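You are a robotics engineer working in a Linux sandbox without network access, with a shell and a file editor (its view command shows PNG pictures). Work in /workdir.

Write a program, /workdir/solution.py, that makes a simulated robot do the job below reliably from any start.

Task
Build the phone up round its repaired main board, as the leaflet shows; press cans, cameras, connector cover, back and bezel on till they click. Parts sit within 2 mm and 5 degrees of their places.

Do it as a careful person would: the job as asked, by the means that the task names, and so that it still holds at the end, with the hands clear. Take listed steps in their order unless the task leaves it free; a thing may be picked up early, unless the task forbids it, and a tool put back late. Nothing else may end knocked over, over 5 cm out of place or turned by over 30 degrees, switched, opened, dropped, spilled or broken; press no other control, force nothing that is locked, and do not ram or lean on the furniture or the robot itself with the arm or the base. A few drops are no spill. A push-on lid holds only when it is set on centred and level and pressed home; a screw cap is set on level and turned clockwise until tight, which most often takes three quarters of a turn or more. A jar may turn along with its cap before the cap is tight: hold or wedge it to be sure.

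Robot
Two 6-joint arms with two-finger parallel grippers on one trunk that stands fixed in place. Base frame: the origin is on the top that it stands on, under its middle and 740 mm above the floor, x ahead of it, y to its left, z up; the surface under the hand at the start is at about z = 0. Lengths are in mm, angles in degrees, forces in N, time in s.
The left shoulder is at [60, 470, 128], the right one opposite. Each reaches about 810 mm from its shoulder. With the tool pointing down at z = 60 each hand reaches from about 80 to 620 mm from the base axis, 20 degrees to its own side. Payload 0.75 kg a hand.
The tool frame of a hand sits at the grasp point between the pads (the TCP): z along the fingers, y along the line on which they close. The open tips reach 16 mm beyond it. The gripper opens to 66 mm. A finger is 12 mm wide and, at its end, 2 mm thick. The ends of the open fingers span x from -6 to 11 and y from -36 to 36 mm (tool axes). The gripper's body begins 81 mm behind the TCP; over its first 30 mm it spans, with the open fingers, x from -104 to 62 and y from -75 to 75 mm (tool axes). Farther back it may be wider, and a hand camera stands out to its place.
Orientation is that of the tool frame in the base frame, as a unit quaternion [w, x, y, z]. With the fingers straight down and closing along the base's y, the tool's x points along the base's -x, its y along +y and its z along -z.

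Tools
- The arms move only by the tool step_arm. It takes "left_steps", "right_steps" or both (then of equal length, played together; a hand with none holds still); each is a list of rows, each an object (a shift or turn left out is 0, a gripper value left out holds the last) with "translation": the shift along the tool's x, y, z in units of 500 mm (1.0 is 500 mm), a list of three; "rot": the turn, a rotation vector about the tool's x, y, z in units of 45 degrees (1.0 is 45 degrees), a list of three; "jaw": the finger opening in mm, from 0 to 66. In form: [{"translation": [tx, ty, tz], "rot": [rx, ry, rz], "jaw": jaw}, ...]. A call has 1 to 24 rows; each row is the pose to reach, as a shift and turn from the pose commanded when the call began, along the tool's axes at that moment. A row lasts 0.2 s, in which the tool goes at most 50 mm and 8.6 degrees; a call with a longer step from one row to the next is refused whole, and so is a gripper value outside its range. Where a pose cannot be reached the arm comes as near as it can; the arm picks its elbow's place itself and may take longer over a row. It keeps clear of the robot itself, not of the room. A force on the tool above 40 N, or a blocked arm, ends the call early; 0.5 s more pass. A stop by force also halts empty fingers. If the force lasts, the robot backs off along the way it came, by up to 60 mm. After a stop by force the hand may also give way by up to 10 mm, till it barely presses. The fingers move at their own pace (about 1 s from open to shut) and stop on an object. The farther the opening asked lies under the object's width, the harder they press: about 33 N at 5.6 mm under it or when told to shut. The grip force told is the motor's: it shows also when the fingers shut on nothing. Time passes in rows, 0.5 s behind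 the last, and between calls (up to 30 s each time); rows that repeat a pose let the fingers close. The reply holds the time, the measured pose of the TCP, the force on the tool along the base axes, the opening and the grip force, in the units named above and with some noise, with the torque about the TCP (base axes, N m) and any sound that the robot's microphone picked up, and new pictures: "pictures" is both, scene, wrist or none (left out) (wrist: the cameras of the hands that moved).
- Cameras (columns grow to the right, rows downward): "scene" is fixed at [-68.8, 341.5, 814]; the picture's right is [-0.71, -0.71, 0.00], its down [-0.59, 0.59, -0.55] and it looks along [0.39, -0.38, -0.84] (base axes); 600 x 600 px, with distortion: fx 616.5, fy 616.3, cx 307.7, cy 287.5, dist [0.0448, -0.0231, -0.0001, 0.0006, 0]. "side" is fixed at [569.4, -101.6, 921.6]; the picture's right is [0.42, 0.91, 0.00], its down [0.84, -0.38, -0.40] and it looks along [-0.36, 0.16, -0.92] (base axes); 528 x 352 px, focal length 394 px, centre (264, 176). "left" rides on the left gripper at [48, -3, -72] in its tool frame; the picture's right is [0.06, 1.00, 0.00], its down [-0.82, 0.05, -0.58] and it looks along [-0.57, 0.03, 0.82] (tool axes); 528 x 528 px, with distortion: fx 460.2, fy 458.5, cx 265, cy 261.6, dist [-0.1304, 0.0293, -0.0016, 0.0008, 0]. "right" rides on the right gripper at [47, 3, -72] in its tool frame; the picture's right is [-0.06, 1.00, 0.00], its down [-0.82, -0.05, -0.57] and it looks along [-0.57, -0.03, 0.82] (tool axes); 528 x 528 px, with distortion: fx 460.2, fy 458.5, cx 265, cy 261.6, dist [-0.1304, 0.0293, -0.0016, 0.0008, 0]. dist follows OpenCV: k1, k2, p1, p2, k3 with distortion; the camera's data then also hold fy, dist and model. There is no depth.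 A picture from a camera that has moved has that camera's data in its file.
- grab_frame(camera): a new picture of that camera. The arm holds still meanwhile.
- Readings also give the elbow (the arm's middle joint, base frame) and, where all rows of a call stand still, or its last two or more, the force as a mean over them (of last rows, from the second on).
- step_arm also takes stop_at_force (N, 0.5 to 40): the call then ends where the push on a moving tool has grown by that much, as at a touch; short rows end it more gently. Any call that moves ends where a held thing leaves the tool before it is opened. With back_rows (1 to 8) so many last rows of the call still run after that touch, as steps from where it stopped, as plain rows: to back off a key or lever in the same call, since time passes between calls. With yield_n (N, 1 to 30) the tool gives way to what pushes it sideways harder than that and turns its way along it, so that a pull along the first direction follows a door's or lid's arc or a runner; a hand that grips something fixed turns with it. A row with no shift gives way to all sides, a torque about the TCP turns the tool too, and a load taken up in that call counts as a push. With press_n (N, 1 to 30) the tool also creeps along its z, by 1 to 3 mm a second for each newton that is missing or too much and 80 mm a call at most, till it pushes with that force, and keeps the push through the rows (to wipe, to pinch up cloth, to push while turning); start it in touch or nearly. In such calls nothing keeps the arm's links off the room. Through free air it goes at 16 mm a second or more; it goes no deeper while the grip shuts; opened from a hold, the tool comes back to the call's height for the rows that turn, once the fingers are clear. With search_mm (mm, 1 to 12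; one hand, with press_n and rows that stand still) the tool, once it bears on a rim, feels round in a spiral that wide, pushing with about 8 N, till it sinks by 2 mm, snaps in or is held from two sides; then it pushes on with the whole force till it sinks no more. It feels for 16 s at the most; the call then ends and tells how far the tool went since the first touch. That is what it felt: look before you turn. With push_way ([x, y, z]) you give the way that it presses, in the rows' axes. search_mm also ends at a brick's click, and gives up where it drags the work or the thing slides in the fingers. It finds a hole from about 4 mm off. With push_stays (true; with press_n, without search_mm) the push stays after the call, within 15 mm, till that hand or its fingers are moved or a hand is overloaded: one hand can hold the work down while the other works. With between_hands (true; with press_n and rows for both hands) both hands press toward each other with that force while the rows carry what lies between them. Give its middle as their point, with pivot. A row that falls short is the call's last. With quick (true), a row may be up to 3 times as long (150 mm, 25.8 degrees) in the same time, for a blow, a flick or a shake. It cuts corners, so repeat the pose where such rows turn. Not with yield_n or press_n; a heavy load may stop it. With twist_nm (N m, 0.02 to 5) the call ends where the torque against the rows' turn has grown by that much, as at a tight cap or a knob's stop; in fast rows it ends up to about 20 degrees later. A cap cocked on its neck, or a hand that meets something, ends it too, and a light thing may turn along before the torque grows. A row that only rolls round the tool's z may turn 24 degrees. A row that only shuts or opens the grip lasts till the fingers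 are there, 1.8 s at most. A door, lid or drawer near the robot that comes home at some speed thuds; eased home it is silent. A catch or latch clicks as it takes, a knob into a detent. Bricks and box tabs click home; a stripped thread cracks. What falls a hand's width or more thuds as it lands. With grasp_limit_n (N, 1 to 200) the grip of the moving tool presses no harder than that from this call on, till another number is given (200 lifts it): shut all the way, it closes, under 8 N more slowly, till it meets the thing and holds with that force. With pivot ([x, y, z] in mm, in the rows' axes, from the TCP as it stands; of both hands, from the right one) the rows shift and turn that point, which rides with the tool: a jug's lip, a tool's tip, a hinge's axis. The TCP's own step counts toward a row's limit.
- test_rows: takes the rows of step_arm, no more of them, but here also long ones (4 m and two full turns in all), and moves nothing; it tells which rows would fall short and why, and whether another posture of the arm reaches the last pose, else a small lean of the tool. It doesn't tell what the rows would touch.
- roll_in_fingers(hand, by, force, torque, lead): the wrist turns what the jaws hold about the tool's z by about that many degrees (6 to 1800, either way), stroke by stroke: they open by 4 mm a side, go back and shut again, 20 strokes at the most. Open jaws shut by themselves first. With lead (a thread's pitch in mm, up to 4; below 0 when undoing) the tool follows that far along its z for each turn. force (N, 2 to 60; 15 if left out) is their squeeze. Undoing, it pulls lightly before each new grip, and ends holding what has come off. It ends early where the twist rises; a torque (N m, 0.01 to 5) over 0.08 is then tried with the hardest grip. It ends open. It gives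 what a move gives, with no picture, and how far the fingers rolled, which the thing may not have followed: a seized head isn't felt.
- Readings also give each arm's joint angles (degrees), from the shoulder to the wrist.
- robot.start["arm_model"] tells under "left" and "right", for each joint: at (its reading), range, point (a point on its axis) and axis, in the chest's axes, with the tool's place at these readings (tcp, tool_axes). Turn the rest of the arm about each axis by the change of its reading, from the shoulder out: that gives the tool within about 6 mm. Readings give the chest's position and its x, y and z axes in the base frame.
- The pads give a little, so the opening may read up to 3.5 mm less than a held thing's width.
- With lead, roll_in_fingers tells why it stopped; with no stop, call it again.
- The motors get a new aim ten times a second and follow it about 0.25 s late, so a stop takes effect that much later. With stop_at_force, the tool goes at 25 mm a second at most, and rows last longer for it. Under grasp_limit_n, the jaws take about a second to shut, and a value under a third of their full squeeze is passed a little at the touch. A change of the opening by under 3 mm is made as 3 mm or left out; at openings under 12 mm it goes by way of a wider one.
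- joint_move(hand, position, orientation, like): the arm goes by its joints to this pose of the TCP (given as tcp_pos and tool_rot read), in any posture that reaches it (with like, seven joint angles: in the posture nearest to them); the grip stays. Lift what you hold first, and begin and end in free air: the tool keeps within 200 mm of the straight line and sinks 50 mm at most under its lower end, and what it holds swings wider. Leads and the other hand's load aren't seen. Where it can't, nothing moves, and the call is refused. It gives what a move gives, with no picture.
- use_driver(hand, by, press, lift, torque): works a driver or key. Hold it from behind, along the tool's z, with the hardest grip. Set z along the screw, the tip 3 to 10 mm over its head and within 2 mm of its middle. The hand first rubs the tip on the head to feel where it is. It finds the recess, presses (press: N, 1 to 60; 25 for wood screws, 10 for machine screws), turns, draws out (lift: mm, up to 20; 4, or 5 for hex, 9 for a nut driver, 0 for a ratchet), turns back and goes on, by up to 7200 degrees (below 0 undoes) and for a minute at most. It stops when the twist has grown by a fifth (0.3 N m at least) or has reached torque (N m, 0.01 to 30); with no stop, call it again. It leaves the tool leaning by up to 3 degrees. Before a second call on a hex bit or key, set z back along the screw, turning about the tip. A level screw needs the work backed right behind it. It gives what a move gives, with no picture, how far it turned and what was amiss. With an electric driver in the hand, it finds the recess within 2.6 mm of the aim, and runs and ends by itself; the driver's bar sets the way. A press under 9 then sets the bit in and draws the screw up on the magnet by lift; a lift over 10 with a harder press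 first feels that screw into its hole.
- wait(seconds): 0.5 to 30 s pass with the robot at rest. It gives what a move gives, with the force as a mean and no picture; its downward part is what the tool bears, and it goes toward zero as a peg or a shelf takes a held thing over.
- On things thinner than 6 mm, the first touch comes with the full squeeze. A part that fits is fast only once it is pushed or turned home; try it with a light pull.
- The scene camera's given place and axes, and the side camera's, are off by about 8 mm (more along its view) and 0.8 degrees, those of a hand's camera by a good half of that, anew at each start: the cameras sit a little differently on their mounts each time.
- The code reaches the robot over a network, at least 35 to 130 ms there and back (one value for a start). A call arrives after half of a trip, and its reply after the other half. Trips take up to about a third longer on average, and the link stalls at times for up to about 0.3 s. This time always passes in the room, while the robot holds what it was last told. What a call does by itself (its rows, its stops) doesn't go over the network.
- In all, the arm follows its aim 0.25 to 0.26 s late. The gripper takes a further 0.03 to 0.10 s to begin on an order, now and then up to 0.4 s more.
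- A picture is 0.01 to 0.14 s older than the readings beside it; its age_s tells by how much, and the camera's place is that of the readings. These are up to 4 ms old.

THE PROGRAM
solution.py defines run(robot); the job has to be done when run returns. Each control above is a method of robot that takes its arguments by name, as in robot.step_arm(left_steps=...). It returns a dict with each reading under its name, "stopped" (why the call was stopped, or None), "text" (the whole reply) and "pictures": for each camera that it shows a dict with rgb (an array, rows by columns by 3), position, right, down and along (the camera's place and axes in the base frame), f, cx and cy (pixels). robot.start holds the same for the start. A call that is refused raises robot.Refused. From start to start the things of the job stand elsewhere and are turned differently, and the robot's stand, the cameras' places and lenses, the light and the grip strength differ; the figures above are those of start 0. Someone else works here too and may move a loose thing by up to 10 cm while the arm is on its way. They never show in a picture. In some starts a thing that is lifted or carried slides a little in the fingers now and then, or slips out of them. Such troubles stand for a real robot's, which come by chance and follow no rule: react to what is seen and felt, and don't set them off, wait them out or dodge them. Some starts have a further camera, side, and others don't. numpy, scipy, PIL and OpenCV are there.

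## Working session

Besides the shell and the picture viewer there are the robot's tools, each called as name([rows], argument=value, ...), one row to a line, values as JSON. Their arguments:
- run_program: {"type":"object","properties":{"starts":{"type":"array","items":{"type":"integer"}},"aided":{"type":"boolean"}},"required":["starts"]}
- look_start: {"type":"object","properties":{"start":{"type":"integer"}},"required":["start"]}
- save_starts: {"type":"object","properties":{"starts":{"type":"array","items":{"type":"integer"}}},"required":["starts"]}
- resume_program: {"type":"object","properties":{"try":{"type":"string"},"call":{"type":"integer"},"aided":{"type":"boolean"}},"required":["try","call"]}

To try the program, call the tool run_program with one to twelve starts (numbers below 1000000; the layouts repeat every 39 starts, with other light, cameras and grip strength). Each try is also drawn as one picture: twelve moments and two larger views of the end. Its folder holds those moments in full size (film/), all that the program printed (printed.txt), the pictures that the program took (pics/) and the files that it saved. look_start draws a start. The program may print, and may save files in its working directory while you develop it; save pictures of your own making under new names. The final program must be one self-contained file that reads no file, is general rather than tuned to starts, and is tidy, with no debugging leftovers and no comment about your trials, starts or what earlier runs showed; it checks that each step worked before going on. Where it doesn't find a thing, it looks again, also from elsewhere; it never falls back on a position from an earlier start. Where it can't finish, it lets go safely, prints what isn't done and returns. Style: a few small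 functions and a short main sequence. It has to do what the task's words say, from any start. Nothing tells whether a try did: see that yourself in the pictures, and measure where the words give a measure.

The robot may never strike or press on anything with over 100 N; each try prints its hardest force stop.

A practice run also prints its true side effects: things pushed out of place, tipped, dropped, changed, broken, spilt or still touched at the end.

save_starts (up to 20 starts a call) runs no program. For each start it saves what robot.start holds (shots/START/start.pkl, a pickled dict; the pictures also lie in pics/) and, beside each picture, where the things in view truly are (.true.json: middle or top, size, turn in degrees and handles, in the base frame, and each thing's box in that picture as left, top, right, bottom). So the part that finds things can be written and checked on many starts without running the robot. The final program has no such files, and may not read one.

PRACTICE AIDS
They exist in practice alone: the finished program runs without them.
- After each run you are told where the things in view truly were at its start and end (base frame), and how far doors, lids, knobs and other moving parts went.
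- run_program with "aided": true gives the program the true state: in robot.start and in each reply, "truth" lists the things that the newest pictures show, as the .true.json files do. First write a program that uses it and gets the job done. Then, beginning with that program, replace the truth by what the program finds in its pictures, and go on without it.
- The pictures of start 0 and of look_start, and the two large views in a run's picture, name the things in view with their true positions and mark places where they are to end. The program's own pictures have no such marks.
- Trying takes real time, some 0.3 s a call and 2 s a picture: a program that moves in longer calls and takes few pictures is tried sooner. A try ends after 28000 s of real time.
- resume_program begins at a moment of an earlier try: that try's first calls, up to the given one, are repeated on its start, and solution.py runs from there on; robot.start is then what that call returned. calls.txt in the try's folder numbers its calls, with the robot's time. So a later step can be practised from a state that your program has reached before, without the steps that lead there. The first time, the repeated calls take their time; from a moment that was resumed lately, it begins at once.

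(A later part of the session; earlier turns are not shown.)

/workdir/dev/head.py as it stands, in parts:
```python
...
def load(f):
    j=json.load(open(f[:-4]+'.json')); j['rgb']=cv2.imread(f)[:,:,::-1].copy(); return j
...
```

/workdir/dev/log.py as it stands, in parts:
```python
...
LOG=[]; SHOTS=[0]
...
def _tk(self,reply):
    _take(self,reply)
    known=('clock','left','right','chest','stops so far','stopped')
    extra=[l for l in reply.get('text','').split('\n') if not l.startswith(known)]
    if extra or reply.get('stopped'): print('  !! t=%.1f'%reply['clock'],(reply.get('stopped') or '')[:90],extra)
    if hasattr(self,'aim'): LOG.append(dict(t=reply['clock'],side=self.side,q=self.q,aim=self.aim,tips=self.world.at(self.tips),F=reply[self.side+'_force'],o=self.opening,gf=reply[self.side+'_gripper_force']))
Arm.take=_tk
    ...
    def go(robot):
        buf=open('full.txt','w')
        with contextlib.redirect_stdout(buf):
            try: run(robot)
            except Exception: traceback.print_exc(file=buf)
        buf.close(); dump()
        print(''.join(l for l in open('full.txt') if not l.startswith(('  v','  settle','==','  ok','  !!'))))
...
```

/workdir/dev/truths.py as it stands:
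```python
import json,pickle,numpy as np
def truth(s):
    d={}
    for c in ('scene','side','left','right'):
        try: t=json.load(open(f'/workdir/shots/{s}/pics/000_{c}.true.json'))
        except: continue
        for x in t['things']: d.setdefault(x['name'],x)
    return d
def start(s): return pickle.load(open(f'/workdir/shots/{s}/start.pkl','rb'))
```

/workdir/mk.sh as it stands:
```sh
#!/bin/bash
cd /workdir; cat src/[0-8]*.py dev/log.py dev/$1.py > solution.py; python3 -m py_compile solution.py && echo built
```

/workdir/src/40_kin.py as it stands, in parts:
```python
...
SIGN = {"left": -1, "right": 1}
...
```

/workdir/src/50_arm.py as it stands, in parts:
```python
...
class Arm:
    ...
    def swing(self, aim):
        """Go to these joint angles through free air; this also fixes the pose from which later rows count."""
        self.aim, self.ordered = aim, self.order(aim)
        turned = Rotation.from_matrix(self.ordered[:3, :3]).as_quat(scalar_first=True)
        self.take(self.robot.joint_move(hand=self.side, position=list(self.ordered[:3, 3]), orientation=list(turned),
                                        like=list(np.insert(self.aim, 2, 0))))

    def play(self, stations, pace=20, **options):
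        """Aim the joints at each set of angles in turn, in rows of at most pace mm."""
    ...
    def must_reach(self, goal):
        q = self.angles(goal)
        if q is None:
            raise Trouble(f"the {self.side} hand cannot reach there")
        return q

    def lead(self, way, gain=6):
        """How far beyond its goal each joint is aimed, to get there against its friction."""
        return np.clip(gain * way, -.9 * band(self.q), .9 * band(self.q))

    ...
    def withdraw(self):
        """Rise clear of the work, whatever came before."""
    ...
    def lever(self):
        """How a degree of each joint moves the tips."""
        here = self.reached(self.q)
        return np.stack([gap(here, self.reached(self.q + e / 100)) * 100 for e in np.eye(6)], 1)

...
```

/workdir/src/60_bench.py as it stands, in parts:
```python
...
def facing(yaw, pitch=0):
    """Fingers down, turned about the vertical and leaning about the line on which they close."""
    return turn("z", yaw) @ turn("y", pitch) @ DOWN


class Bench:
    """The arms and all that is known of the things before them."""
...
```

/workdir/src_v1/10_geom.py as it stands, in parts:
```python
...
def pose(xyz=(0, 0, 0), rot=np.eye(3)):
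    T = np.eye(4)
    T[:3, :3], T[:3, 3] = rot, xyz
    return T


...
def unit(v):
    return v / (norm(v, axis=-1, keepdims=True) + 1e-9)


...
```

```bash
cd /workdir && for d in runs/029_start*; do echo "== $d"; grep -E "pressed|press |TROUBLE" $d/full.txt; done; grep -E "v push|pressed" runs/029_start14/full.txt | head -70
```

```text
== runs/029_start1
BAD pressed large can 20 q2 71 lean 12 [-1.33  2.12 -1.08] True [-0.21 -0.33  0.6   0.36  0.54  0.33]
BAD pressed small can 28 q2 72 lean 16 [-1.6   2.92 -1.55] True [0.26 0.19 0.41 0.1  0.4  0.28]
  ok pressed large camera 16 q2 70 lean 8 [-0.89  2.13 -1.41] True [ 0.02 -0.73  0.32  0.19 -0.44  0.07]
  ok pressed small camera 16 q2 74 lean 8 [-0.46  1.1  -1.7 ] True [-0.32 -0.19  0.51 -0.06 -0.15  0.09]
  ok pressed connector cover 20 q2 68 lean 8 [-0.69  1.56 -1.72] True [-0.41 -0.15 -0.02  0.01 -0.34  1.08]
== runs/029_start14
  ok pressed large can 12 q2 70 lean 33 [-1.99  3.1  -1.12] True [-0.11 -0.17 -0.6  -0.28  0.35 -0.27]
BAD pressed small can 20 q2 72 lean 37 [-1.73  4.65 -0.73] True [ 0.52  0.2   0.25 -0.32  0.2  -1.2 ]
TROUBLE large camera t=344 stopped in row 1 (left hand): the held thing left the tool [396.65 -47.38  33.68]
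BAD pressed small camera 24 q2 69 lean 25 [-3.45  5.61 -1.24] True [ 0.25  0.25  0.96 -0.14  0.27 -0.07]
  ok pressed connector cover 8 q2 68 lean 29 [-1.15  2.44 -0.59] True [ 0.2   0.25  0.16 -0.05  0.2  -0.84]
== runs/029_start16
  ok pressed large can 12 q2 73 lean 33 [-1.84  3.5  -1.39] True [-0.08 -0.03 -0.61  0.07  0.13  0.5 ]
  ok pressed small can 12 q2 70 lean 34 [-2.89  4.66 -1.53] True [-0.3  -0.23 -0.54  0.06  0.   -0.5 ]
  ok pressed large camera 8 q2 74 lean 30 [-1.01  2.03 -0.54] True [-0.03 -0.04 -0.81 -0.61  0.54  0.04]
BAD pressed small camera 24 q2 72 lean 25 [-3.8   6.31 -2.18] True [ 0.14  0.23  0.99 -0.18  1.52 -0.79]
  ok pressed connector cover 16 q2 72 lean 29 [-3.63  3.95 -1.48] True [-1.01  0.43  0.44  0.39  0.3  -0.05]
== runs/029_start20
  ok pressed large can 12 q2 70 lean 21 [-2.04  3.41 -0.91] True [-0.28 -0.21 -0.31 -0.04  0.29 -0.62]
  ok pressed small can 12 q2 72 lean 25 [-2.09  2.04 -1.05] True [-0.25 -0.19 -0.28  0.13 -0.25  0.72]
BAD pressed large camera 16 q2 70 lean 17 [-0.97  1.32 -0.42] True [-0.54 -0.59  0.55  0.05  0.33  0.31]
  press stopped in row 3 (left hand): the force on the tool passed its limit at 40 N (the readings are from after the stop)
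BAD pressed small camera 24 q2 73 lean 17 [-1.4   1.82 -0.71] True [-0.25 -0.25  0.55 -0.04  0.42  0.64]
  ok pressed connector cover 16 q2 69 lean 17 [-2.    2.44 -1.22] True [-0.31  0.41  0.17  0.06  0.01 -0.53]
== runs/029_start31
  ok pressed large can 12 q2 70 lean 25 [-2.11  3.3  -1.13] True [-0.27 -0.24 -0.25  0.25  0.39 -1.14]
  ok pressed small can 8 q2 71 lean 29 [-0.61  2.08 -0.91] True [-0.28 -0.09 -0.42 -0.11  0.03  0.45]
  press stopped in row 4 (left hand): the force on the tool passed its limit at 40 N (the readings are from after the stop)
BAD pressed large camera 24 q2 71 lean 21 [-0.78  2.36 -0.46] True [-0.13  0.05 -0.05  0.46  1.1   0.63]
BAD pressed small camera 20 q2 75 lean 22 [-0.55  2.25  0.05] True [ 0.44  0.04  0.52 -0.44  0.52 -0.01]
  ok pressed connector cover 12 q2 74 lean 25 [-0.96  2.85 -0.75] True [ 0.3   0.08  0.95 -0.01  0.44 -0.26]
== runs/029_start4
  ok pressed large can 16 q2 73 lean 25 [-2.81  3.24 -1.55] True [-0.11 -0.11 -0.53  0.04  0.44  0.24]
  ok pressed small can 16 q2 74 lean 29 [-2.99  3.41 -1.88] True [-0.15 -0.08 -0.61 -0.25 -0.07  0.68]
  ok pressed large camera 4 q2 75 lean 22 [ 0.09  0.1  -0.3 ] True [-0.01 -0.37 -0.72 -0.73  0.05 -0.03]
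  press stopped in row 4 (left hand): the force on the tool passed its limit at 40 N (the readings are from after the stop)
BAD pressed small camera 28 q2 70 lean 17 [-1.41  1.8  -1.24] True [ 0.09 -0.08  0.21  0.33  0.03 -0.31]
  ok pressed connector cover 16 q2 71 lean 21 [-2.11  3.83 -1.64] True [-0.22  0.58 -0.02  0.25  0.16 -0.47]
TROUBLE coil plate t=673 stopped in row 8 (right hand): the held thing left the tool [ 245.24 -180.79   35.44]
== runs/029_start5
  ok pressed large can 12 q2 72 lean 26 [-1.35  2.47 -0.97] True [-0.15 -0.18 -0.38  0.01  0.1   0.11]
  ok pressed small can 16 q2 73 lean 29 [-2.15  4.24 -1.64] True [-0.15 -0.12 -0.57 -0.02  0.12  0.05]
  press stopped in row 4 (left hand): the force on the tool passed its limit at 40 N (the readings are from after the stop)
BAD pressed large camera 24 q2 73 lean 22 [-1.25  3.47 -0.76] True [-0.03  0.07 -0.54 -0.15  0.56  0.04]
  press stopped in row 3 (left hand): the force on the tool passed its limit at 40 N (the readings are from after the stop)
BAD pressed small camera 32 q2 70 lean 18 [-3.3   6.88 -2.  ] True [0.37 0.04 0.71 0.01 0.01 0.36]
  ok pressed connector cover 20 q2 69 lean 21 [-1.57  3.2  -1.26] True [0.52 0.19 0.88 0.09 0.36 0.82]
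== runs/029_start7
  ok pressed large can 8 q2 72 lean 33 [-1.34  2.18 -1.29] True [ 0.35 -0.2   0.98 -0.38 -4.38  0.57]
  ok pressed small can 16 q2 72 lean 37 [-3.4   5.09 -4.93] False [ 1.73  0.43  2.31  0.4  -1.29  0.98]
  ok pressed large camera 12 q2 73 lean 30 [-1.15  2.88 -1.08] True [-0.05 -0.12 -1.25  0.05  0.36 -0.51]
  ok pressed small camera 20 q2 71 lean 25 [-3.83  6.12 -3.13] True [ 0.18  0.08 -0.41 -0.1  -0.14 -0.18]
  ok pressed connector cover 8 q2 70 lean 29 [-1.29  2.11 -1.04] True [ 0.75  0.37 -0.59 -0.19  0.76 -0.77]
  v push 4 [-0.42  0.68 -0.42] [4.5, -6.1, 5.9]
  v push 8 [-0.99  1.61 -0.6 ] [8.1, -13.0, 13.8]
  v push 12 [-1.99  3.1  -1.12] [4.7, -7.8, 14.5]
  ok pressed large can 12 q2 70 lean 33 [-1.99  3.1  -1.12] True [-0.11 -0.17 -0.6  -0.28  0.35 -0.27]
  v push 4 [-0.4   0.51 -0.48] [6.9, -10.9, 6.8]
  v push 8 [-0.55  1.6  -0.33] [6.6, -10.5, 12.5]
  v push 12 [-1.26  3.06 -0.79] [5.0, -7.1, 13.8]
  v push 16 [-1.74  3.85 -0.57] [7.6, -12.9, 18.6]
  v push 20 [-1.73  4.65 -0.73] [11.2, -20.9, 23.7]
BAD pressed small can 20 q2 72 lean 37 [-1.73  4.65 -0.73] True [ 0.52  0.2   0.25 -0.32  0.2  -1.2 ]
  v push 4 [-0.98  1.33 -0.75] [1.5, -1.9, 3.7]
  v push 8 [-1.64  1.82 -0.78] [9.2, -15.1, 10.8]
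  v push 12 [-1.77  2.33 -0.11] [9.2, -13.8, 16.0]
  v push 16 [-1.99  2.61 -0.28] [8.6, -14.5, 16.8]
  v push 20 [-2.61  3.3  -0.41] [11.1, -16.3, 21.9]
  v push 24 [-3.45  5.61 -1.24] [13.4, -21.3, 25.6]
BAD pressed small camera 24 q2 69 lean 25 [-3.45  5.61 -1.24] True [ 0.25  0.25  0.96 -0.14  0.27 -0.07]
  v push 4 [-0.74  1.09 -0.14] [3.6, -7.4, 5.9]
  v push 8 [-1.15  2.44 -0.59] [0.7, -0.2, 10.8]
  ok pressed connector cover 8 q2 68 lean 29 [-1.15  2.44 -0.59] True [ 0.2   0.25  0.16 -0.05  0.2  -0.84]
```

```bash
cd /workdir && grep -n "def press" -A40 src_v1/70_parts.py; grep -n "def push" -A12 src_v1/50_arm.py; for d in runs/026_start* runs/028_start{3,5,14,19,31}; do echo "== $d"; grep -E "pressed|  press " $d/full.txt; done
```

```text
165:def press(bench, arm, part):
166-    world = bench.world
167-    rot = world.at(arm.tips)[:3, :3]
168-    corner = rot[:, 0] * (-5 if rot[2, 0] > 0 else 5) * min(abs(rot[2, 0]) * 20, 1)
169-    top = carry(world.at(part.name), (0, 0, BODIES[part.name].tops.max()))
170-    touch, heard = pose(top - corner, rot), arm.clicks
171-    arm.jaw = 0
172-    arm.go(above(touch, 7))
173-    arm.settle(above(touch, 1.5), .4, .5, 2)
174-    try:
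175-        for force in 3, 6, 10, 14, 18, 22, 26, 30:
176-            arm.push(touch, np.array([0, 0, -force]))
177-            print("  v push", force, gap(touch, world.at(arm.tips))[:3], arm.reply[arm.side + "_force"])
178-            if arm.clicks > heard:
179-                break
180-        arm.push(touch, np.zeros(3))
181-    except Trouble as trouble:
182-        print("  press", trouble)
183-    arm.go(above(touch, 25), pace=8)
184-    arm.grip(WIDE)
185-    ground = sights(world, part.name)
186-    for name in ground[1:]:
187-        world.loosen(name, (.3, .3, .7 * (name == part.name), 0, 0, .5))
188-    seen = bench.look(arm, *ground)
189-    print("  ok" if arm.clicks > heard else "BAD", "pressed", part.name, force, seen, offset(world, part))
190-
191-
192-WALL = 31.75
193-
194-
195-def slide_in(bench, arm, part):
196-    world = bench.world
197-    ground = "jig", "frame", part.name
198-
199-    def goal(out, up):
200-        return world.at("frame") @ flat(out, 0, up) @ pose(part.seat) @ world.at(arm.tips, part.name)
201-
202-    def nose():
203-        return carry(world.at(part.name, arm.tips), (-12.6, 0, 0))
204-    travel(arm, goal(35, 20))
205-    world.loosen("frame", (.2, .2, 0, 0, 0, .2))
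165:    def push(self, goal, force):
166-        """Bend the joints so that the tips, which touch something at this pose, push on it with this force."""
167-        bend = np.degrees(force @ np.degrees(self.lever()[:3]) / 1000 / STIFFNESS)
168-        aim = self.must_reach(goal) + bend + self.lead(bend, 1)
169-        self.play([aim, aim], 3)
170-
171-    def lever(self):
172-        """How a degree of each joint moves the tips."""
173-        here = self.reached(self.q)
174-        return np.stack([gap(here, self.reached(self.q + e / 100)) * 100 for e in np.eye(6)], 1)
175-
176-    def grip(self, jaw, rows=3, **options):
177-        self.jaw = min(jaw, WIDE)
== runs/026_start10
  ok pressed large can 14 True [-0.31  0.19 -0.17  0.05 -0.17  0.17]
  ok pressed small can 14 True [-0.17 -0.4  -0.26  0.14 -0.31 -0.33]
  ok pressed large camera 14 True [ 0.08  0.1  -0.53  0.16  0.75 -0.68]
  ok pressed small camera 14 True [ 0.08  0.15 -0.64  0.1   0.37 -0.26]
  ok pressed connector cover 18 True [ 0.02  0.42 -0.02 -0.1   0.4  -1.05]
  ok pressed back 18 True [ 0.11 -0.64 -0.24  0.16  0.26 -0.11]
  ok pressed bezel 10 True [ 0.09  0.37 -0.1   0.69 -0.24 -0.73]
== runs/026_start14
  ok pressed large can 14 True [-0.15 -0.26 -0.41  0.17  0.71 -0.84]
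  ok pressed small can 14 True [ 0.05  0.34 -0.61  0.02  0.3  -0.06]
  ok pressed large camera 14 True [-0.2   0.39 -0.79  0.38  1.19 -0.13]
  ok pressed small camera 14 True [ 0.06  0.04  0.01  0.21  0.11 -1.1 ]
  ok pressed connector cover 14 True [ 0.13 -0.1  -0.17  0.01  0.28 -0.3 ]
  ok pressed back 22 True [-0.04 -0.09 -0.13 -0.04 -0.05  0.27]
  ok pressed bezel 14 True [ 0.01  0.16  0.19  0.88 -0.1   0.  ]
== runs/026_start19
  ok pressed large can 14 True [-0.31  0.11 -0.25  0.    0.65  0.17]
  ok pressed small can 14 True [-0.13  0.12 -0.45  0.03 -0.06  0.7 ]
  press stopped in row 4 (left hand): the force on the tool passed its limit at 40 N (the readings are from after the stop)
BAD pressed large camera 22 True [ 3.38  2.38  0.39 -0.01  0.86  3.14]
  ok pressed small camera 14 True [-0.09 -0.02 -0.15  0.03  0.    0.04]
  press stopped in row 4 (left hand): the force on the tool passed its limit at 40 N (the readings are from after the stop)
BAD pressed connector cover 18 True [ -0.12   0.17   0.23   0.01   1.05 -14.74]
  press stopped in row 3 (right hand): the force on the tool passed its limit at 40 N (the readings are from after the stop)
BAD pressed back 30 True [ 0.17 -0.28  0.39  0.76  0.54  0.1 ]
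  ok pressed bezel 14 True [ 0.06  0.24 -0.05  0.58 -0.21  1.21]
== runs/026_start3
  ok pressed large can 18 True [-0.35  0.06 -0.12  0.16  0.3   0.02]
  ok pressed small can 14 True [-0.11 -0.46 -0.4   0.46 -0.76 -2.09]
  ok pressed large camera 14 True [ 0.15  0.1  -0.65 -0.07  0.46  0.82]
  ok pressed small camera 10 True [-0.08  0.08 -0.57  0.01  0.32  0.25]
  ok pressed connector cover 14 True [-0.03  0.44  0.44 -0.06  0.16  0.06]
  ok pressed back 22 True [-0.03 -0.42 -0.34  0.05  0.05 -0.1 ]
  ok pressed bezel 14 True [ 0.15  0.25  0.14  1.01 -0.27  0.07]
== runs/026_start31
  ok pressed large can 18 True [-0.21 -0.27 -0.41  0.08  0.53 -0.02]
  ok pressed small can 10 True [ 0.03  0.38 -0.7  -0.26 -0.21  0.84]
  ok pressed large camera 14 True [-0.29 -0.37 -0.76 -0.08  0.44 -0.12]
  ok pressed connector cover 14 True [-0.07  0.43  0.53 -0.06  0.07 -0.31]
  ok pressed back 22 True [ 0.01 -0.26 -0.13  0.24  0.28 -0.02]
  ok pressed bezel 14 True [ 0.05  0.35 -0.08  0.88  0.    0.51]
== runs/026_start7
  ok pressed large can 14 True [-0.62 -0.1   0.37  0.55  0.89  0.15]
  ok pressed small can 10 True [ 0.    0.44 -0.54 -0.05  0.31  0.41]
  ok pressed large camera 10 True [-0.16  0.24 -0.94  0.2   0.55 -0.43]
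  ok pressed small camera 10 True [ 0.02  0.01 -0.39  0.23  0.13 -0.5 ]
  press stopped in row 4 (left hand): the force on the tool passed its limit at 40 N (the readings are from after the stop)
  ok pressed connector cover 26 True [-0.01 -0.19 -0.4   0.03  0.32 -0.28]
  ok pressed back 22 True [ 0.04 -0.16 -0.09  0.02  0.2   0.02]
  ok pressed bezel 14 True [ 0.02  0.18  0.1   1.01  0.25 -0.37]
== runs/028_start3
  ok pressed large can 12 [-0.69  1.71 -1.91] True [-0.34 -0.07 -0.12  0.03 -0.46  0.49]
  ok pressed small can 12 [-0.88  2.88 -1.92] True [-0.39 -0.09 -0.7   0.08 -0.24  0.44]
  ok pressed large camera 16 [-0.51  0.89 -0.49] True [ 0.09  0.   -0.69 -0.01  0.54  0.69]
  ok pressed small camera 12 [-0.27  0.17 -0.69] True [ 0.09  0.15 -0.61  0.    0.17 -0.42]
  ok pressed connector cover 20 [-0.15  0.94 -1.24] True [ 0.06  0.45  0.49  0.06  0.13 -0.63]
  ok pressed back 20 [-0.76 -0.5  -1.57] True [ 0.07  0.21 -0.21  0.04  0.15  0.14]
  ok pressed bezel 16 [ 0.15 -0.09 -1.21] True [ 0.05  0.22  0.05  1.32  0.02 -0.07]
== runs/028_start5
  press stopped in row 2 (left hand): the force on the tool passed its limit at 40 N (the readings are from after the stop)
BAD pressed large can 28 [-1.34  2.57 -1.21] True [-0.42 -0.27  0.4   0.28 -0.2   0.56]
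  ok pressed large camera 16 [-0.56  1.54 -0.45] True [-0.16  0.09 -0.43  0.18  0.35 -0.11]
  ok pressed small camera 16 [-0.5   1.14 -4.09] True [ 0.03  0.07 -0.03  0.16 -0.44 -0.35]
  ok pressed connector cover 16 [-1.13  1.38 -1.09] True [ 0.08  0.43  0.24 -0.14 -0.08  0.93]
  ok pressed back 16 [-0.25 -0.33 -1.38] True [ 0.08  0.24 -0.24  0.18  0.31  0.22]
  ok pressed bezel 12 [-0.03 -0.56 -0.8 ] True [ 0.06  0.29 -0.05  1.05 -0.18 -0.29]
== runs/028_start14
  ok pressed large can 12 [-1.44  2.59 -1.14] True [-0.   -0.06 -0.72  0.25  0.31 -0.1 ]
  ok pressed small can 20 [-2.01  3.84 -2.09] True [-0.11 -0.06 -0.62 -0.22  0.    0.37]
  press stopped in row 4 (left hand): the force on the tool passed its limit at 40 N (the readings are from after the stop)
BAD pressed large camera 24 [-1.49  1.75  0.03] True [-0.37 -0.49 -0.14  0.16  0.66 -0.19]
  press stopped in row 4 (left hand): the force on the tool passed its limit at 40 N (the readings are from after the stop)
BAD pressed small camera 24 [-0.8   1.01 -0.19] True [ 0.15 -0.15  0.07  0.05  0.2  -0.02]
  press stopped in row 3 (left hand): the force on the tool passed its limit at 40 N (the readings are from after the stop)
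BAD pressed connector cover 28 [-1.22  2.53  1.12] True [-1.15 -0.4  -0.84 -0.04  0.73 -1.4 ]
  ok pressed back 20 [-0.27 -0.13 -1.63] True [0.13 0.22 0.81 0.14 0.1  0.17]
  ok pressed bezel 12 [-0.08 -0.73 -1.92] True [ 0.21  0.12  0.11  0.72 -0.26 -0.12]
== runs/028_start19
  ok pressed large can 12 [-2.25  2.72 -1.59] True [ 0.   -0.05 -0.36  0.14  0.72  1.15]
  ok pressed small can 12 [-1.39  2.27 -1.64] True [-0.19  0.04 -0.36  0.2   0.04  0.25]
  ok pressed large camera 12 [-1.01  1.09 -0.7 ] True [-0.16  0.35 -0.15  0.01  0.76 -0.99]
  ok pressed small camera 16 [-1.05  0.48 -0.86] True [-0.02  0.02 -0.11  0.11 -0.03 -0.06]
  ok pressed connector cover 16 [-0.79  2.35 -1.73] True [-0.02  0.07 -0.53  0.05  0.6  -1.59]
  ok pressed back 20 [-0.49 -1.32 -1.2 ] True [ 0.    0.12 -0.24  0.2   0.26 -0.17]
  ok pressed bezel 12 [-0.13 -0.16 -0.83] True [ 0.08  0.35  0.02  0.85 -0.15  0.32]
== runs/028_start31
  ok pressed small can 12 [-0.69  2.13 -0.72] True [-0.17  0.12 -0.02 -0.27 -0.68  1.56]
  ok pressed large camera 12 [-0.5   0.68 -1.46] True [-0.39 -0.37 -0.27 -0.2   0.28  0.42]
  ok pressed small camera 12 [-0.78  1.15 -0.02] True [-0.01  0.   -0.32 -0.1  -0.01  0.05]
  press stopped in row 4 (left hand): the force on the tool passed its limit at 40 N (the readings are from after the stop)
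BAD pressed connector cover 24 [-0.54  1.5  -0.17] True [ 0.03 -0.17  0.56 -0.01 -0.04  0.07]
  ok pressed back 20 [-0.57 -0.26 -1.73] True [ 0.07  0.06 -0.26  0.18  0.3   0.23]
  ok pressed bezel 12 [ 0.05  0.7  -1.02] True [ 0.14  0.31  0.04  0.92 -0.04 -0.03]
```

```bash
cd /workdir && cat > dev/press1.py <<'EOF'
exec(open('/workdir/dev/head.py').read())
import re
def presses(run):
    d=sorted(glob.glob(f'/workdir/runs/*{run}'))[-1]
    L=pickle.load(open(d+'/log.pkl','rb')); out=[]; cur=[]
    for l in L:
        if l['o']<1.5 and l['tips'][2,3]<42: cur.append(l)
        elif cur: out.append(cur); cur=[]
    return [c for c in out if len(c)>6]
if __name__=='__main__':
    P=presses(sys.argv[1])
    for k in map(int,sys.argv[2:]):
        p=P[k]; print('press',k,'q',p[-1]['q'])
        zs=[l['F'][2] for l in p]
        ref=p[0]
        for l in p:
            out=unit(l['tips'][:2,3]-(60,-470*SIGN[l['side']]))
            d=(l['tips']-ref['tips'])[:3,3]
            print('%.1f'%l['t'],'dq',(l['q']-ref['q'])[[0,1,2,4]],'aim-q',(l['aim']-l['q'])[[0,1,2,4]],'r %.2f z %.2f'%(d[:2]@out,l['tips'][2,3]),'Fr %.1f Fz %.1f'%(np.dot(l['F'][:2],out),l['F'][2]))
EOF
python dev/press1.py 029_start14 1 2; python dev/press1.py 026_start14 2 3; python dev/press1.py 029_start1 0
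```

```text
press 1 q [61.04 40.29 72.28 -8.73 31.99 -0.04]
239.1 dq [0. 0. 0. 0.] aim-q [-0.01  0.1  -0.06  0.14] r 0.00 z 34.23 Fr -6.9 Fz -2.5
240.0 dq [-0.01 -0.01  0.01 -0.01] aim-q [-0.02  0.06  0.31 -0.19] r -0.03 z 34.23 Fr 9.0 Fz 0.0
241.0 dq [-0.    0.02 -0.06  0.04] aim-q [ 0.02  0.04  0.47 -0.33] r 0.14 z 34.33 Fr 10.2 Fz 1.6
242.0 dq [-0.01  0.02 -0.01 -0.01] aim-q [-0.01  0.01  0.51 -0.35] r 0.05 z 34.13 Fr 9.1 Fz 1.2
243.0 dq [-0.01 -0.01  0.08 -0.07] aim-q [ 0.01 -0.04  0.48 -0.27] r -0.17 z 33.93 Fr 13.3 Fz 1.6
243.9 dq [-0.01 -0.    0.09 -0.09] aim-q [ 0.02  0.03  0.52 -0.38] r -0.17 z 33.83 Fr 9.3 Fz 1.2
244.9 dq [-0.01 -0.02  0.15 -0.12] aim-q [ 0.02  0.1   0.42 -0.35] r -0.31 z 33.73 Fr 9.2 Fz 0.6
245.9 dq [-0.06  0.01  0.44 -0.79] aim-q [ 0.06  0.26  0.62 -0.38] r 0.22 z 32.75 Fr 12.7 Fz 2.8
246.9 dq [-0.02 -0.06  0.73 -1.24] aim-q [ 0.14  0.33  0.51 -0.11] r 0.27 z 32.43 Fr 14.9 Fz 3.3
247.9 dq [-0.01 -0.03  0.7  -1.23] aim-q [ 0.17  0.27  0.65 -0.19] r 0.36 z 32.33 Fr 13.0 Fz 2.8
248.9 dq [-0.01 -0.07  0.81 -1.31] aim-q [0.17 0.06 0.63 0.04] r 0.08 z 32.12 Fr 16.9 Fz 1.7
249.8 dq [ 0.01 -0.1   0.85 -1.31] aim-q [ 0.15  0.24  0.68 -0.2 ] r -0.02 z 32.22 Fr 13.0 Fz 2.6
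250.8 dq [ 0.05 -0.12  0.95 -1.48] aim-q [ 0.08  0.28  0.69 -0.17] r 0.01 z 32.10 Fr 18.0 Fz 3.8
251.8 dq [ 0.06 -0.13  0.97 -1.51] aim-q [ 0.06  0.3   0.76 -0.22] r 0.06 z 32.21 Fr 17.5 Fz 3.6
252.8 dq [ 0.07 -0.13  0.99 -1.53] aim-q [ 0.02  0.29  0.84 -0.3 ] r 0.00 z 32.10 Fr 14.1 Fz 3.9
253.8 dq [ 0.1  -0.17  1.11 -1.62] aim-q [-0.04  0.33  0.81 -0.31] r -0.29 z 31.79 Fr 14.2 Fz 4.1
254.7 dq [ 0.06 -0.2   1.17 -1.7 ] aim-q [-0.1   0.4   0.83 -0.34] r -0.25 z 31.96 Fr 11.3 Fz 4.4
255.7 dq [ 0.08 -0.22  1.25 -1.85] aim-q [-0.14  0.48  0.85 -0.34] r -0.16 z 31.94 Fr 14.4 Fz 5.0
256.7 dq [ 0.07 -0.26  1.38 -2.1 ] aim-q [-0.14  0.55  0.79 -0.21] r -0.03 z 31.99 Fr 12.7 Fz 4.8
257.7 dq [ 0.06 -0.27  1.54 -2.43] aim-q [-0.12  0.56  0.71  0.05] r 0.20 z 31.75 Fr 16.9 Fz 5.5
259.2 dq [ 0.08 -0.28  1.57 -2.26] aim-q [-0.03  1.12  0.68  0.82] r -0.44 z 31.28 Fr 12.9 Fz 6.8
261.2 dq [ 0.03 -0.37  1.58 -1.89] aim-q [0.02 2.28 1.08 1.19] r -1.46 z 31.42 Fr 12.4 Fz 12.5
262.8 dq [-0.   -0.49  1.71 -1.51] aim-q [0.05 2.95 1.36 1.53] r -3.08 z 30.96 Fr 8.6 Fz 13.8
264.4 dq [ 0.   -0.57  1.7  -1.15] aim-q [0.04 3.58 1.77 1.88] r -4.00 z 31.19 Fr 15.0 Fz 18.6
266.0 dq [-0.03 -0.62  1.74 -0.96] aim-q [0.07 4.18 2.14 2.39] r -4.69 z 31.03 Fr 23.7 Fz 23.7
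271.4 dq [ 0.12 -0.61  1.85 -2.11] aim-q [-0.06  0.34 -0.31 -0.32] r -1.77 z 32.66 Fr -9.0 Fz -1.9
272.1 dq [ 0.12 -0.59  1.76 -2.04] aim-q [-0.06  0.31 -0.22 -0.39] r -1.55 z 32.86 Fr -8.5 Fz -1.7
press 2 q [59.3  39.54 69.   -8.02 48.08 -0.83]
414.4 dq [0. 0. 0. 0.] aim-q [0.02 0.1  0.02 0.07] r 0.00 z 35.29 Fr 3.7 Fz -1.0
415.4 dq [ 0.01  0.08 -0.18  0.26] aim-q [ 0.06 -0.07  0.6  -0.51] r -0.13 z 35.25 Fr 7.0 Fz 0.5
416.4 dq [0.03 0.02 0.03 0.11] aim-q [ 0.05 -0.03  0.52 -0.46] r -0.55 z 34.74 Fr 15.6 Fz 1.4
417.4 dq [ 0.01  0.03 -0.03  0.16] aim-q [ 0.06  0.    0.64 -0.61] r -0.44 z 34.95 Fr 10.5 Fz 0.8
418.4 dq [-0.01  0.    0.06 -0.06] aim-q [ 0.13  0.06  0.64 -0.51] r -0.08 z 34.99 Fr 12.1 Fz 1.2
419.3 dq [ 0.   -0.04  0.19 -0.15] aim-q [ 0.13 -0.03  0.58 -0.37] r -0.36 z 34.68 Fr 14.9 Fz 1.6
420.3 dq [0.01 0.02 0.08 0.01] aim-q [ 0.12  0.02  0.69 -0.63] r -0.44 z 34.61 Fr 12.0 Fz 1.1
421.3 dq [ 0.05 -0.05  0.25 -0.19] aim-q [-0.03  0.15  0.53 -0.51] r -0.50 z 34.48 Fr 9.7 Fz 1.7
422.3 dq [ 0.11 -0.06  0.52 -0.69] aim-q [-0.11  0.22  0.67 -0.48] r -0.10 z 33.59 Fr 12.3 Fz 3.2
423.3 dq [ 0.06 -0.09  0.75 -1.08] aim-q [-0.16  0.25  0.62 -0.28] r 0.13 z 32.94 Fr 19.4 Fz 4.5
424.2 dq [ 0.05 -0.11  0.78 -1.08] aim-q [-0.11 -0.06  0.67 -0.02] r 0.05 z 33.04 Fr 12.4 Fz 0.3
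425.2 dq [ 0.04 -0.14  0.8  -1.08] aim-q [-0.11  0.12  0.74 -0.27] r -0.04 z 33.14 Fr 10.5 Fz 1.9
426.2 dq [ 0.06 -0.23  1.04 -1.32] aim-q [-0.12  0.23  0.61 -0.16] r -0.26 z 32.92 Fr 21.7 Fz 5.4
427.2 dq [ 0.04 -0.31  1.26 -1.6 ] aim-q [-0.07  0.31  0.5   0.03] r -0.21 z 32.86 Fr 19.7 Fz 5.2
428.1 dq [ 0.05 -0.25  1.08 -1.35] aim-q [-0.05  0.23  0.76 -0.29] r -0.29 z 32.95 Fr 13.0 Fz 3.8
429.1 dq [ 0.04 -0.27  1.1  -1.36] aim-q [-0.09  0.26  0.84 -0.39] r -0.33 z 33.08 Fr 10.4 Fz 4.4
430.1 dq [ 0.02 -0.3   1.23 -1.62] aim-q [-0.11  0.31  0.83 -0.27] r -0.05 z 32.92 Fr 19.7 Fz 5.9
431.1 dq [ 0.02 -0.32  1.27 -1.64] aim-q [-0.09  0.25  0.88 -0.26] r -0.14 z 32.92 Fr 17.7 Fz 4.7
432.1 dq [ 0.01 -0.34  1.3  -1.65] aim-q [-0.08  0.28  0.93 -0.35] r -0.22 z 32.92 Fr 16.1 Fz 4.0
433.0 dq [ 0.02 -0.37  1.35 -1.68] aim-q [-0.07  0.3   0.97 -0.41] r -0.36 z 32.92 Fr 15.6 Fz 5.1
434.0 dq [ 0.   -0.44  1.51 -1.92] aim-q [-0.06  0.39  0.92 -0.29] r -0.18 z 33.05 Fr 15.4 Fz 5.7
435.0 dq [-0.   -0.46  1.54 -1.94] aim-q [-0.02  0.4   1.   -0.37] r -0.26 z 33.05 Fr 13.9 Fz 5.7
436.0 dq [-0.02 -0.53  1.76 -2.25] aim-q [ 0.01  0.49  0.89 -0.18] r -0.17 z 32.90 Fr 19.1 Fz 6.8
436.9 dq [-0.03 -0.55  1.8  -2.27] aim-q [ 0.01  0.48  0.94 -0.23] r -0.25 z 32.90 Fr 17.9 Fz 6.9
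437.9 dq [-0.02 -0.57  1.86 -2.31] aim-q [ 0.03  0.5   0.98 -0.28] r -0.39 z 32.80 Fr 18.1 Fz 5.7
439.3 dq [-0.01 -0.71  2.18 -2.24] aim-q [-0.02  1.19  0.35  0.69] r -2.04 z 32.05 Fr 2.4 Fz 3.7
441.1 dq [ 0.   -0.7   2.07 -1.87] aim-q [-0.03  2.22  0.83  0.82] r -2.80 z 32.02 Fr 17.7 Fz 10.8
442.7 dq [ 0.01 -0.84  2.2  -1.84] aim-q [-0.04  2.91  1.08  1.28] r -3.30 z 32.69 Fr 16.6 Fz 16.0
444.3 dq [-0.02 -0.86  2.24 -1.79] aim-q [-0.02  3.45  1.42  1.72] r -3.66 z 32.52 Fr 16.9 Fz 16.8
445.8 dq [-0.02 -0.88  2.23 -1.5 ] aim-q [-0.02  3.99  1.8   1.93] r -4.57 z 32.39 Fr 19.7 Fz 21.9
447.4 dq [ 0.02 -0.97  2.4  -1.  ] aim-q [-0.07  4.6   2.01  1.9 ] r -6.98 z 31.56 Fr 25.2 Fz 25.6
452.8 dq [ 0.01 -0.87  2.32 -2.3 ] aim-q [-0.04  0.29 -0.46 -0.  ] r -2.23 z 32.94 Fr -2.7 Fz -0.2
453.6 dq [ 0.02 -0.86  2.28 -2.27] aim-q [-0.04  0.28 -0.42 -0.03] r -2.15 z 33.04 Fr -1.4 Fz 0.3
press 2 q [ 55.27  52.45  42.81   1.53  72.98 -40.65]
348.7 dq [0. 0. 0. 0.] aim-q [-0.05  0.32  0.05  0.08] r 0.00 z 37.09 Fr 10.1 Fz 0.7
350.9 dq [-0.05  0.34 -0.08  0.56] aim-q [ 0.   -0.02  0.13 -0.48] r -2.32 z 33.34 Fr -9.9 Fz -2.9
351.9 dq [ 0.13  0.34 -0.13  0.15] aim-q [-0.02  0.27  0.37 -0.57] r -0.64 z 33.95 Fr -3.2 Fz 0.1
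352.8 dq [ 0.11  0.31 -0.08  0.02] aim-q [-0.31 -0.08  0.41 -0.1 ] r -0.31 z 34.06 Fr 7.1 Fz -0.1
353.8 dq [ 0.    0.23  0.13 -0.  ] aim-q [-0.25 -0.31  0.27  0.17] r -0.96 z 33.65 Fr 23.5 Fz -0.1
355.6 dq [-0.03  0.22  0.45 -0.21] aim-q [-0.02  0.95  0.32  0.45] r -1.44 z 32.11 Fr 1.6 Fz 3.3
357.2 dq [-0.04  0.09  0.65  0.08] aim-q [-0.01  1.88  0.42  0.4 ] r -3.13 z 32.03 Fr -16.6 Fz 4.3
358.8 dq [-0.02  0.11  0.65  0.19] aim-q [-0.04  2.72  0.77  0.54] r -3.57 z 31.67 Fr 19.6 Fz 16.7
360.2 dq [-0.03  0.03  0.93  0.  ] aim-q [-0.03  3.34  0.84  0.98] r -3.86 z 31.07 Fr 29.4 Fz 19.6
364.0 dq [-0.04  0.33  0.25 -0.23] aim-q [-0.01  0.03 -0.    0.07] r -0.73 z 32.12 Fr 15.8 Fz -0.2
press 3 q [ 57.34  52.67  41.75  -1.19  76.93 -37.28]
458.3 dq [0. 0. 0. 0.] aim-q [ 0.01  0.15 -0.04 -0.14] r 0.00 z 33.91 Fr -20.1 Fz -4.8
459.3 dq [-0.    0.04 -0.14  0.1 ] aim-q [ 0.09  0.13  0.52 -0.7 ] r 0.14 z 34.22 Fr -8.7 Fz -1.4
460.3 dq [-0.02 -0.13  0.27 -0.5 ] aim-q [ 0.14  0.37  0.26 -0.32] r 0.96 z 34.07 Fr 19.5 Fz 3.6
461.3 dq [ 0.02  0.02  0.01 -0.25] aim-q [ 0.12  0.14  0.65 -0.61] r 0.86 z 33.82 Fr 17.3 Fz 3.3
462.2 dq [ 0.02 -0.03  0.12 -0.31] aim-q [ 0.1   0.06  0.63 -0.52] r 0.72 z 33.71 Fr 15.8 Fz 3.6
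463.2 dq [ 0.03 -0.04  0.19 -0.37] aim-q [ 0.1   0.1   0.65 -0.58] r 0.66 z 33.51 Fr 15.5 Fz 2.6
464.2 dq [ 0.03 -0.04  0.19 -0.37] aim-q [ 0.08 -0.    0.72 -0.53] r 0.66 z 33.51 Fr 3.8 Fz -0.3
465.2 dq [ 0.03 -0.04  0.19 -0.37] aim-q [ 0.09 -0.04  0.78 -0.57] r 0.66 z 33.51 Fr 3.3 Fz 0.3
466.2 dq [ 0.04 -0.06  0.22 -0.38] aim-q [ 0.09 -0.05  0.81 -0.58] r 0.61 z 33.51 Fr 3.1 Fz -1.1
467.1 dq [ 0.03 -0.1   0.28 -0.41] aim-q [ 0.07  0.02  0.81 -0.65] r 0.52 z 33.51 Fr 8.1 Fz 1.6
468.1 dq [ 0.   -0.18  0.46 -0.63] aim-q [ 0.12  0.13  0.71 -0.52] r 0.80 z 33.57 Fr 15.0 Fz 3.1
469.1 dq [-0.   -0.07  0.38 -0.56] aim-q [ 0.12 -0.22  0.85 -0.43] r 0.65 z 32.77 Fr 21.2 Fz 1.9
470.7 dq [ 0.02 -0.14  0.58 -0.19] aim-q [-0.01  1.11  0.1   0.11] r -1.48 z 32.00 Fr -19.9 Fz -1.0
472.3 dq [-0.06 -0.04  0.52 -0.14] aim-q [0.07 1.8  0.46 0.31] r -1.49 z 31.41 Fr -1.6 Fz 7.1
473.9 dq [-0.01 -0.11  0.68 -0.21] aim-q [0.02 2.75 0.64 0.57] r -1.80 z 31.25 Fr 5.2 Fz 13.4
475.3 dq [-0.02 -0.32  1.23 -0.67] aim-q [0.02 3.48 0.42 1.22] r -2.02 z 30.54 Fr 29.1 Fz 20.3
479.1 dq [ 0.01  0.17 -0.   -0.04] aim-q [-0.    0.01  0.18 -0.35] r -0.15 z 32.06 Fr -20.3 Fz -5.9
press 0 q [56.91 36.63 70.87  2.66 60.61  1.38]
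129.7 dq [0. 0. 0. 0.] aim-q [0.03 0.16 0.14 0.08] r 0.00 z 34.19 Fr 3.8 Fz -0.2
130.6 dq [ 0.01  0.05 -0.01  0.13] aim-q [ 0.13 -0.05  0.69 -0.43] r -0.49 z 33.70 Fr 14.4 Fz 2.5
131.6 dq [0.04 0.05 0.01 0.11] aim-q [ 0.15 -0.1   0.86 -0.55] r -0.51 z 33.60 Fr 13.8 Fz 2.0
132.6 dq [ 0.04 -0.01  0.4  -0.22] aim-q [ 0.09 -0.09  0.65 -0.35] r -1.22 z 32.20 Fr 16.0 Fz 2.8
133.5 dq [ 0.02  0.01  0.47 -0.49] aim-q [ 0.1  -0.01  0.86 -0.49] r -0.68 z 31.69 Fr 14.1 Fz 3.3
134.5 dq [ 0.02  0.04  0.69 -0.73] aim-q [ 0.1  -0.04  0.87 -0.46] r -0.95 z 30.39 Fr 14.6 Fz 4.0
135.4 dq [ 0.03  0.02  0.75 -0.76] aim-q [ 0.08 -0.15  0.84 -0.32] r -1.08 z 30.29 Fr 16.1 Fz 3.4
136.4 dq [ 0.03 -0.    0.81 -0.8 ] aim-q [ 0.06 -0.05  0.78 -0.36] r -1.22 z 30.18 Fr 17.1 Fz 2.8
137.3 dq [ 0.05 -0.03  0.89 -0.96] aim-q [ 0.03  0.08  0.68 -0.3 ] r -1.04 z 30.10 Fr 18.0 Fz 4.9
138.3 dq [ 0.06 -0.05  0.91 -0.96] aim-q [ 0.03 -0.11  0.61 -0.04] r -1.10 z 30.20 Fr 10.2 Fz 1.7
139.3 dq [ 0.06 -0.05  0.91 -0.96] aim-q [-0.   -0.05  0.72 -0.21] r -1.10 z 30.20 Fr 14.6 Fz 3.0
140.2 dq [ 0.05 -0.1   0.99 -0.99] aim-q [-0.01 -0.02  0.67 -0.19] r -1.32 z 30.20 Fr 13.8 Fz 3.6
141.2 dq [ 0.05 -0.1   0.99 -0.99] aim-q [-0.01  0.12  0.74 -0.4 ] r -1.32 z 30.20 Fr 6.5 Fz 1.8
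142.2 dq [ 0.05 -0.06  0.95 -1.  ] aim-q [-0.01  0.11  0.82 -0.46] r -1.18 z 30.00 Fr 17.6 Fz 5.5
143.7 dq [ 0.02 -0.15  1.19 -1.13] aim-q [0.02 1.06 0.4  0.64] r -1.74 z 29.70 Fr 15.8 Fz 7.5
145.3 dq [ 0.11 -0.08  1.04 -0.69] aim-q [-0.07  1.96  0.88  0.45] r -2.74 z 29.53 Fr -3.9 Fz 9.0
146.7 dq [ 0.02 -0.16  1.22 -0.81] aim-q [0.02 2.6  1.03 0.79] r -3.12 z 29.27 Fr -0.8 Fz 12.1
148.0 dq [ 0.05 -0.08  1.1  -0.61] aim-q [-0.01  3.    1.48  0.84] r -3.36 z 29.08 Fr 0.4 Fz 14.4
149.4 dq [ 0.11 -0.17  1.31 -0.78] aim-q [-0.08  3.57  1.6   1.23] r -3.68 z 28.92 Fr 28.0 Fz 23.7
153.6 dq [ 0.16 -0.17  1.01 -0.64] aim-q [-0.11  0.11 -0.06 -0.36] r -2.63 z 30.52 Fr -12.2 Fz -2.8
```

```bash
cd /workdir && head -c 1500 runs/029_start14/calls.txt; ls runs/029_start14 | grep -v jpg; grep -l -i "moment" dev/*.py; grep -n -i "stiff" dev/*.py | head
```

```text
1 1.6 s joint_move
2 3.9 s joint_move
3 4.0 s grab_frame
4 8.9 s joint_move
5 9.7 s step_arm
6 11.6 s step_arm
7 13.3 s step_arm
8 14.1 s step_arm
9 15.2 s joint_move
10 16.4 s step_arm
11 18.5 s step_arm
12 23.6 s step_arm
13 24.4 s step_arm
14 27.1 s step_arm
15 27.8 s step_arm
16 30.2 s step_arm
17 31.2 s step_arm
18 32.2 s step_arm
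19 33.2 s step_arm
20 33.9 s step_arm
21 35.1 s step_arm
22 36.1 s step_arm
23 37.1 s step_arm
24 38.1 s step_arm
25 39.1 s step_arm
26 40.0 s step_arm
27 41.0 s step_arm
28 42.0 s step_arm
29 43.0 s step_arm
30 45.5 s step_arm
31 46.3 s step_arm
32 48.9 s step_arm
33 49.6 s step_arm
34 55.4 s step_arm
35 56.1 s step_arm
36 59.0 s step_arm
37 59.8 s step_arm
38 61.9 s step_arm
39 62.7 s step_arm
40 64.2 s step_arm
41 65.8 s step_arm
42 66.8 s step_arm
43 67.8 s step_arm
44 68.8 s step_arm
45 69.8 s step_arm
46 70.8 s step_arm
47 71.7 s step_arm
48 72.7 s step_arm
49 73.7 s step_arm
50 74.7 s step_arm
51 75.8 s step_arm
52 78.4 s step_arm
53 79.8 s step_arm
54 80.6 s step_arm
55 86.3 s step_arm
56 87.0 s step_arm
57 89.3 s step_arm
58 90.1 s step_arm
59 92.2 s step_arm
60 93.2 s step_arm
61 94.2 s step_arm
62 95.0 s step_arm
63 96.0 s step_arm
64 97.0 s step_arm
65 98.8 s step_arm
66 99.6 s step_arm
67 101.9 s step_arm
68 102.7 s step_arm
69 108.1 s step_arm
70 108.8 s step_arm
71 111.6 s step_arm
72 112.4 s step_arm
73 114.9 s step_arm
74 115.9 s step_arm
75 116.9 s step_arm
76 117.8 s step_arm
77 118.6 s step_arm
78 119.9 s step_arm
79 120.9 scalls.txt
ev.pkl
film
film.png
full.txt
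log.pkl
looks.pkl
pics
printed.txt
solution.py
state_battery.pkl
state_coil plate.pkl
state_connector cover.pkl
state_large camera.pkl
state_large can.pkl
state_main board.pkl
state_small camera.pkl
state_small can.pkl
dev/an.py
```

```bash
cd /workdir && sed -i "s/F=reply\[self.side+'_force'\],o=/F=reply[self.side+'_force'],M=reply[self.side+'_moment'],o=/" dev/log.py && cat > dev/e23.py <<'EOF'
@quiet
def run(robot):
    b=Bench(robot); world=b.world; A=b.arms['left']; rng=np.random.default_rng(int(robot.start['left_tcp_pos'][0]*10))
    A.jaw=0
    for k in range(5):
        p=np.array([(500,420),(560,520),(520,560),(600,470),(480,500)][k]+(0,),float)
        out=p[:2]-A.shoulder; rot=facing(np.degrees(np.arctan2(out[1],out[0]))+rng.uniform(-60,60),-rng.uniform(0,30))
        A.swing(A.must_reach(pose(p+(0,0,80),rot))); A.go(pose(p+(0,0,20),rot))
        A.go(pose(p+(0,0,-8),rot),pace=2); q=A.q
        print('posture',q)
        try:
            for n in range(14):
                F=np.array([0,0,-1.])*rng.uniform(8,20)+np.r_[rng.normal(size=2)*2,0]
                bend=np.degrees(F @ np.degrees(A.lever()[:3]) / 1000 / np.array([250,265,227,80,80,25]))
                A.play([q+bend+A.lead(bend,1)]*3,3); A.play([A.aim]*3)
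                LOG[-1]['tag']=k; LOG[-1]['J']=A.lever(); LOG[-1]['cmd']=F
        except Trouble as e: print(e)
        A.withdraw()
EOF
./mk.sh e23; python - <<'EOF'
exec(open('/workdir/dev/head.py').read())
for s in (1,14,5):
    print(s,[(t['name'],t['centre']) for t in truth(s).values() if 'mat' in t['name']] if isinstance(truth(s),dict) else None)
EOF
```

```text
built
1 []
14 []
5 []
```

```bash
cd /workdir && python - <<'EOF'
exec(open('/workdir/dev/head.py').read())
for s in (1,14):
    for k,t in truth(s).items(): print(s,k,t.get('centre'),t.get('size'),t.get('yaw'))
EOF
```

```text
1 repaired main board [245.0, 223.0, 16.0] [57.0, 38.0, 5.0] -103.0
1 phone earpiece [344.0, 116.0, 15.0] [13.0, 7.0, 4.0] -103.0
1 coin motor [227.0, 145.0, 15.0] [10.0, 10.0, 4.0] -103.0
1 loudspeaker box [416.0, 190.0, 16.0] [22.0, 19.0, 5.0] -103.0
1 small charging board [401.0, 121.0, 15.0] [32.0, 19.0, 4.0] -103.0
1 flat phone battery [242.0, -165.0, 15.0] [54.0, 52.0, 4.0] -102.0
1 charging coil plate [320.0, -182.0, 13.0] [54.0, 52.0, 1.0] -102.0
1 sim card carrier [406.0, -188.0, 15.0] [25.0, 15.0, 3.0] -102.0
1 large shield can [310.0, 218.0, 14.0] [20.0, 22.0, 2.0] -103.0
1 small shield can [300.0, 174.0, 14.0] [12.0, 14.0, 2.0] -103.0
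1 connector cover [290.0, 128.0, 14.0] [20.0, 7.0, 2.0] -103.0
1 large camera [364.0, 206.0, 15.0] [12.0, 12.0, 5.0] -103.0
1 small camera [354.0, 163.0, 15.0] [10.0, 10.0, 4.0] -103.0
1 teal phone back [271.0, -269.0, 14.0] [60.0, 144.0, 2.0] -102.0
1 camera bezel [396.0, -259.0, 14.0] [17.0, 33.0, 2.0] -102.0
1 open phone frame [308.0, 0.0, 27.0] [64.0, 148.0, 10.0] -90.0
14 repaired main board [287.0, 202.0, 16.0] [57.0, 38.0, 5.0] -91.0
14 phone earpiece [405.0, 116.0, 15.0] [13.0, 7.0, 4.0] -91.0
14 coin motor [285.0, 122.0, 15.0] [10.0, 10.0, 4.0] -91.0
14 loudspeaker box [462.0, 202.0, 16.0] [22.0, 19.0, 5.0] -91.0
14 small charging board [460.0, 132.0, 15.0] [32.0, 19.0, 4.0] -91.0
14 flat phone battery [230.0, -252.0, 15.0] [54.0, 52.0, 4.0] -63.0
14 charging coil plate [302.0, -216.0, 13.0] [54.0, 52.0, 1.0] -63.0
14 sim card carrier [372.0, -167.0, 15.0] [25.0, 15.0, 3.0] -63.0
14 large shield can [352.0, 210.0, 14.0] [20.0, 22.0, 2.0] -91.0
14 small shield can [351.0, 165.0, 14.0] [12.0, 14.0, 2.0] -91.0
14 connector cover [350.0, 117.0, 14.0] [20.0, 7.0, 2.0] -91.0
14 large camera [407.0, 209.0, 15.0] [12.0, 12.0, 5.0] -91.0
14 small camera [406.0, 164.0, 15.0] [10.0, 10.0, 4.0] -91.0
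14 teal phone back [317.0, -314.0, 14.0] [60.0, 144.0, 2.0] -63.0
14 camera bezel [409.0, -230.0, 14.0] [17.0, 33.0, 2.0] -63.0
14 open phone frame [358.0, -50.0, 27.0] [64.0, 148.0, 10.0] -90.0
```

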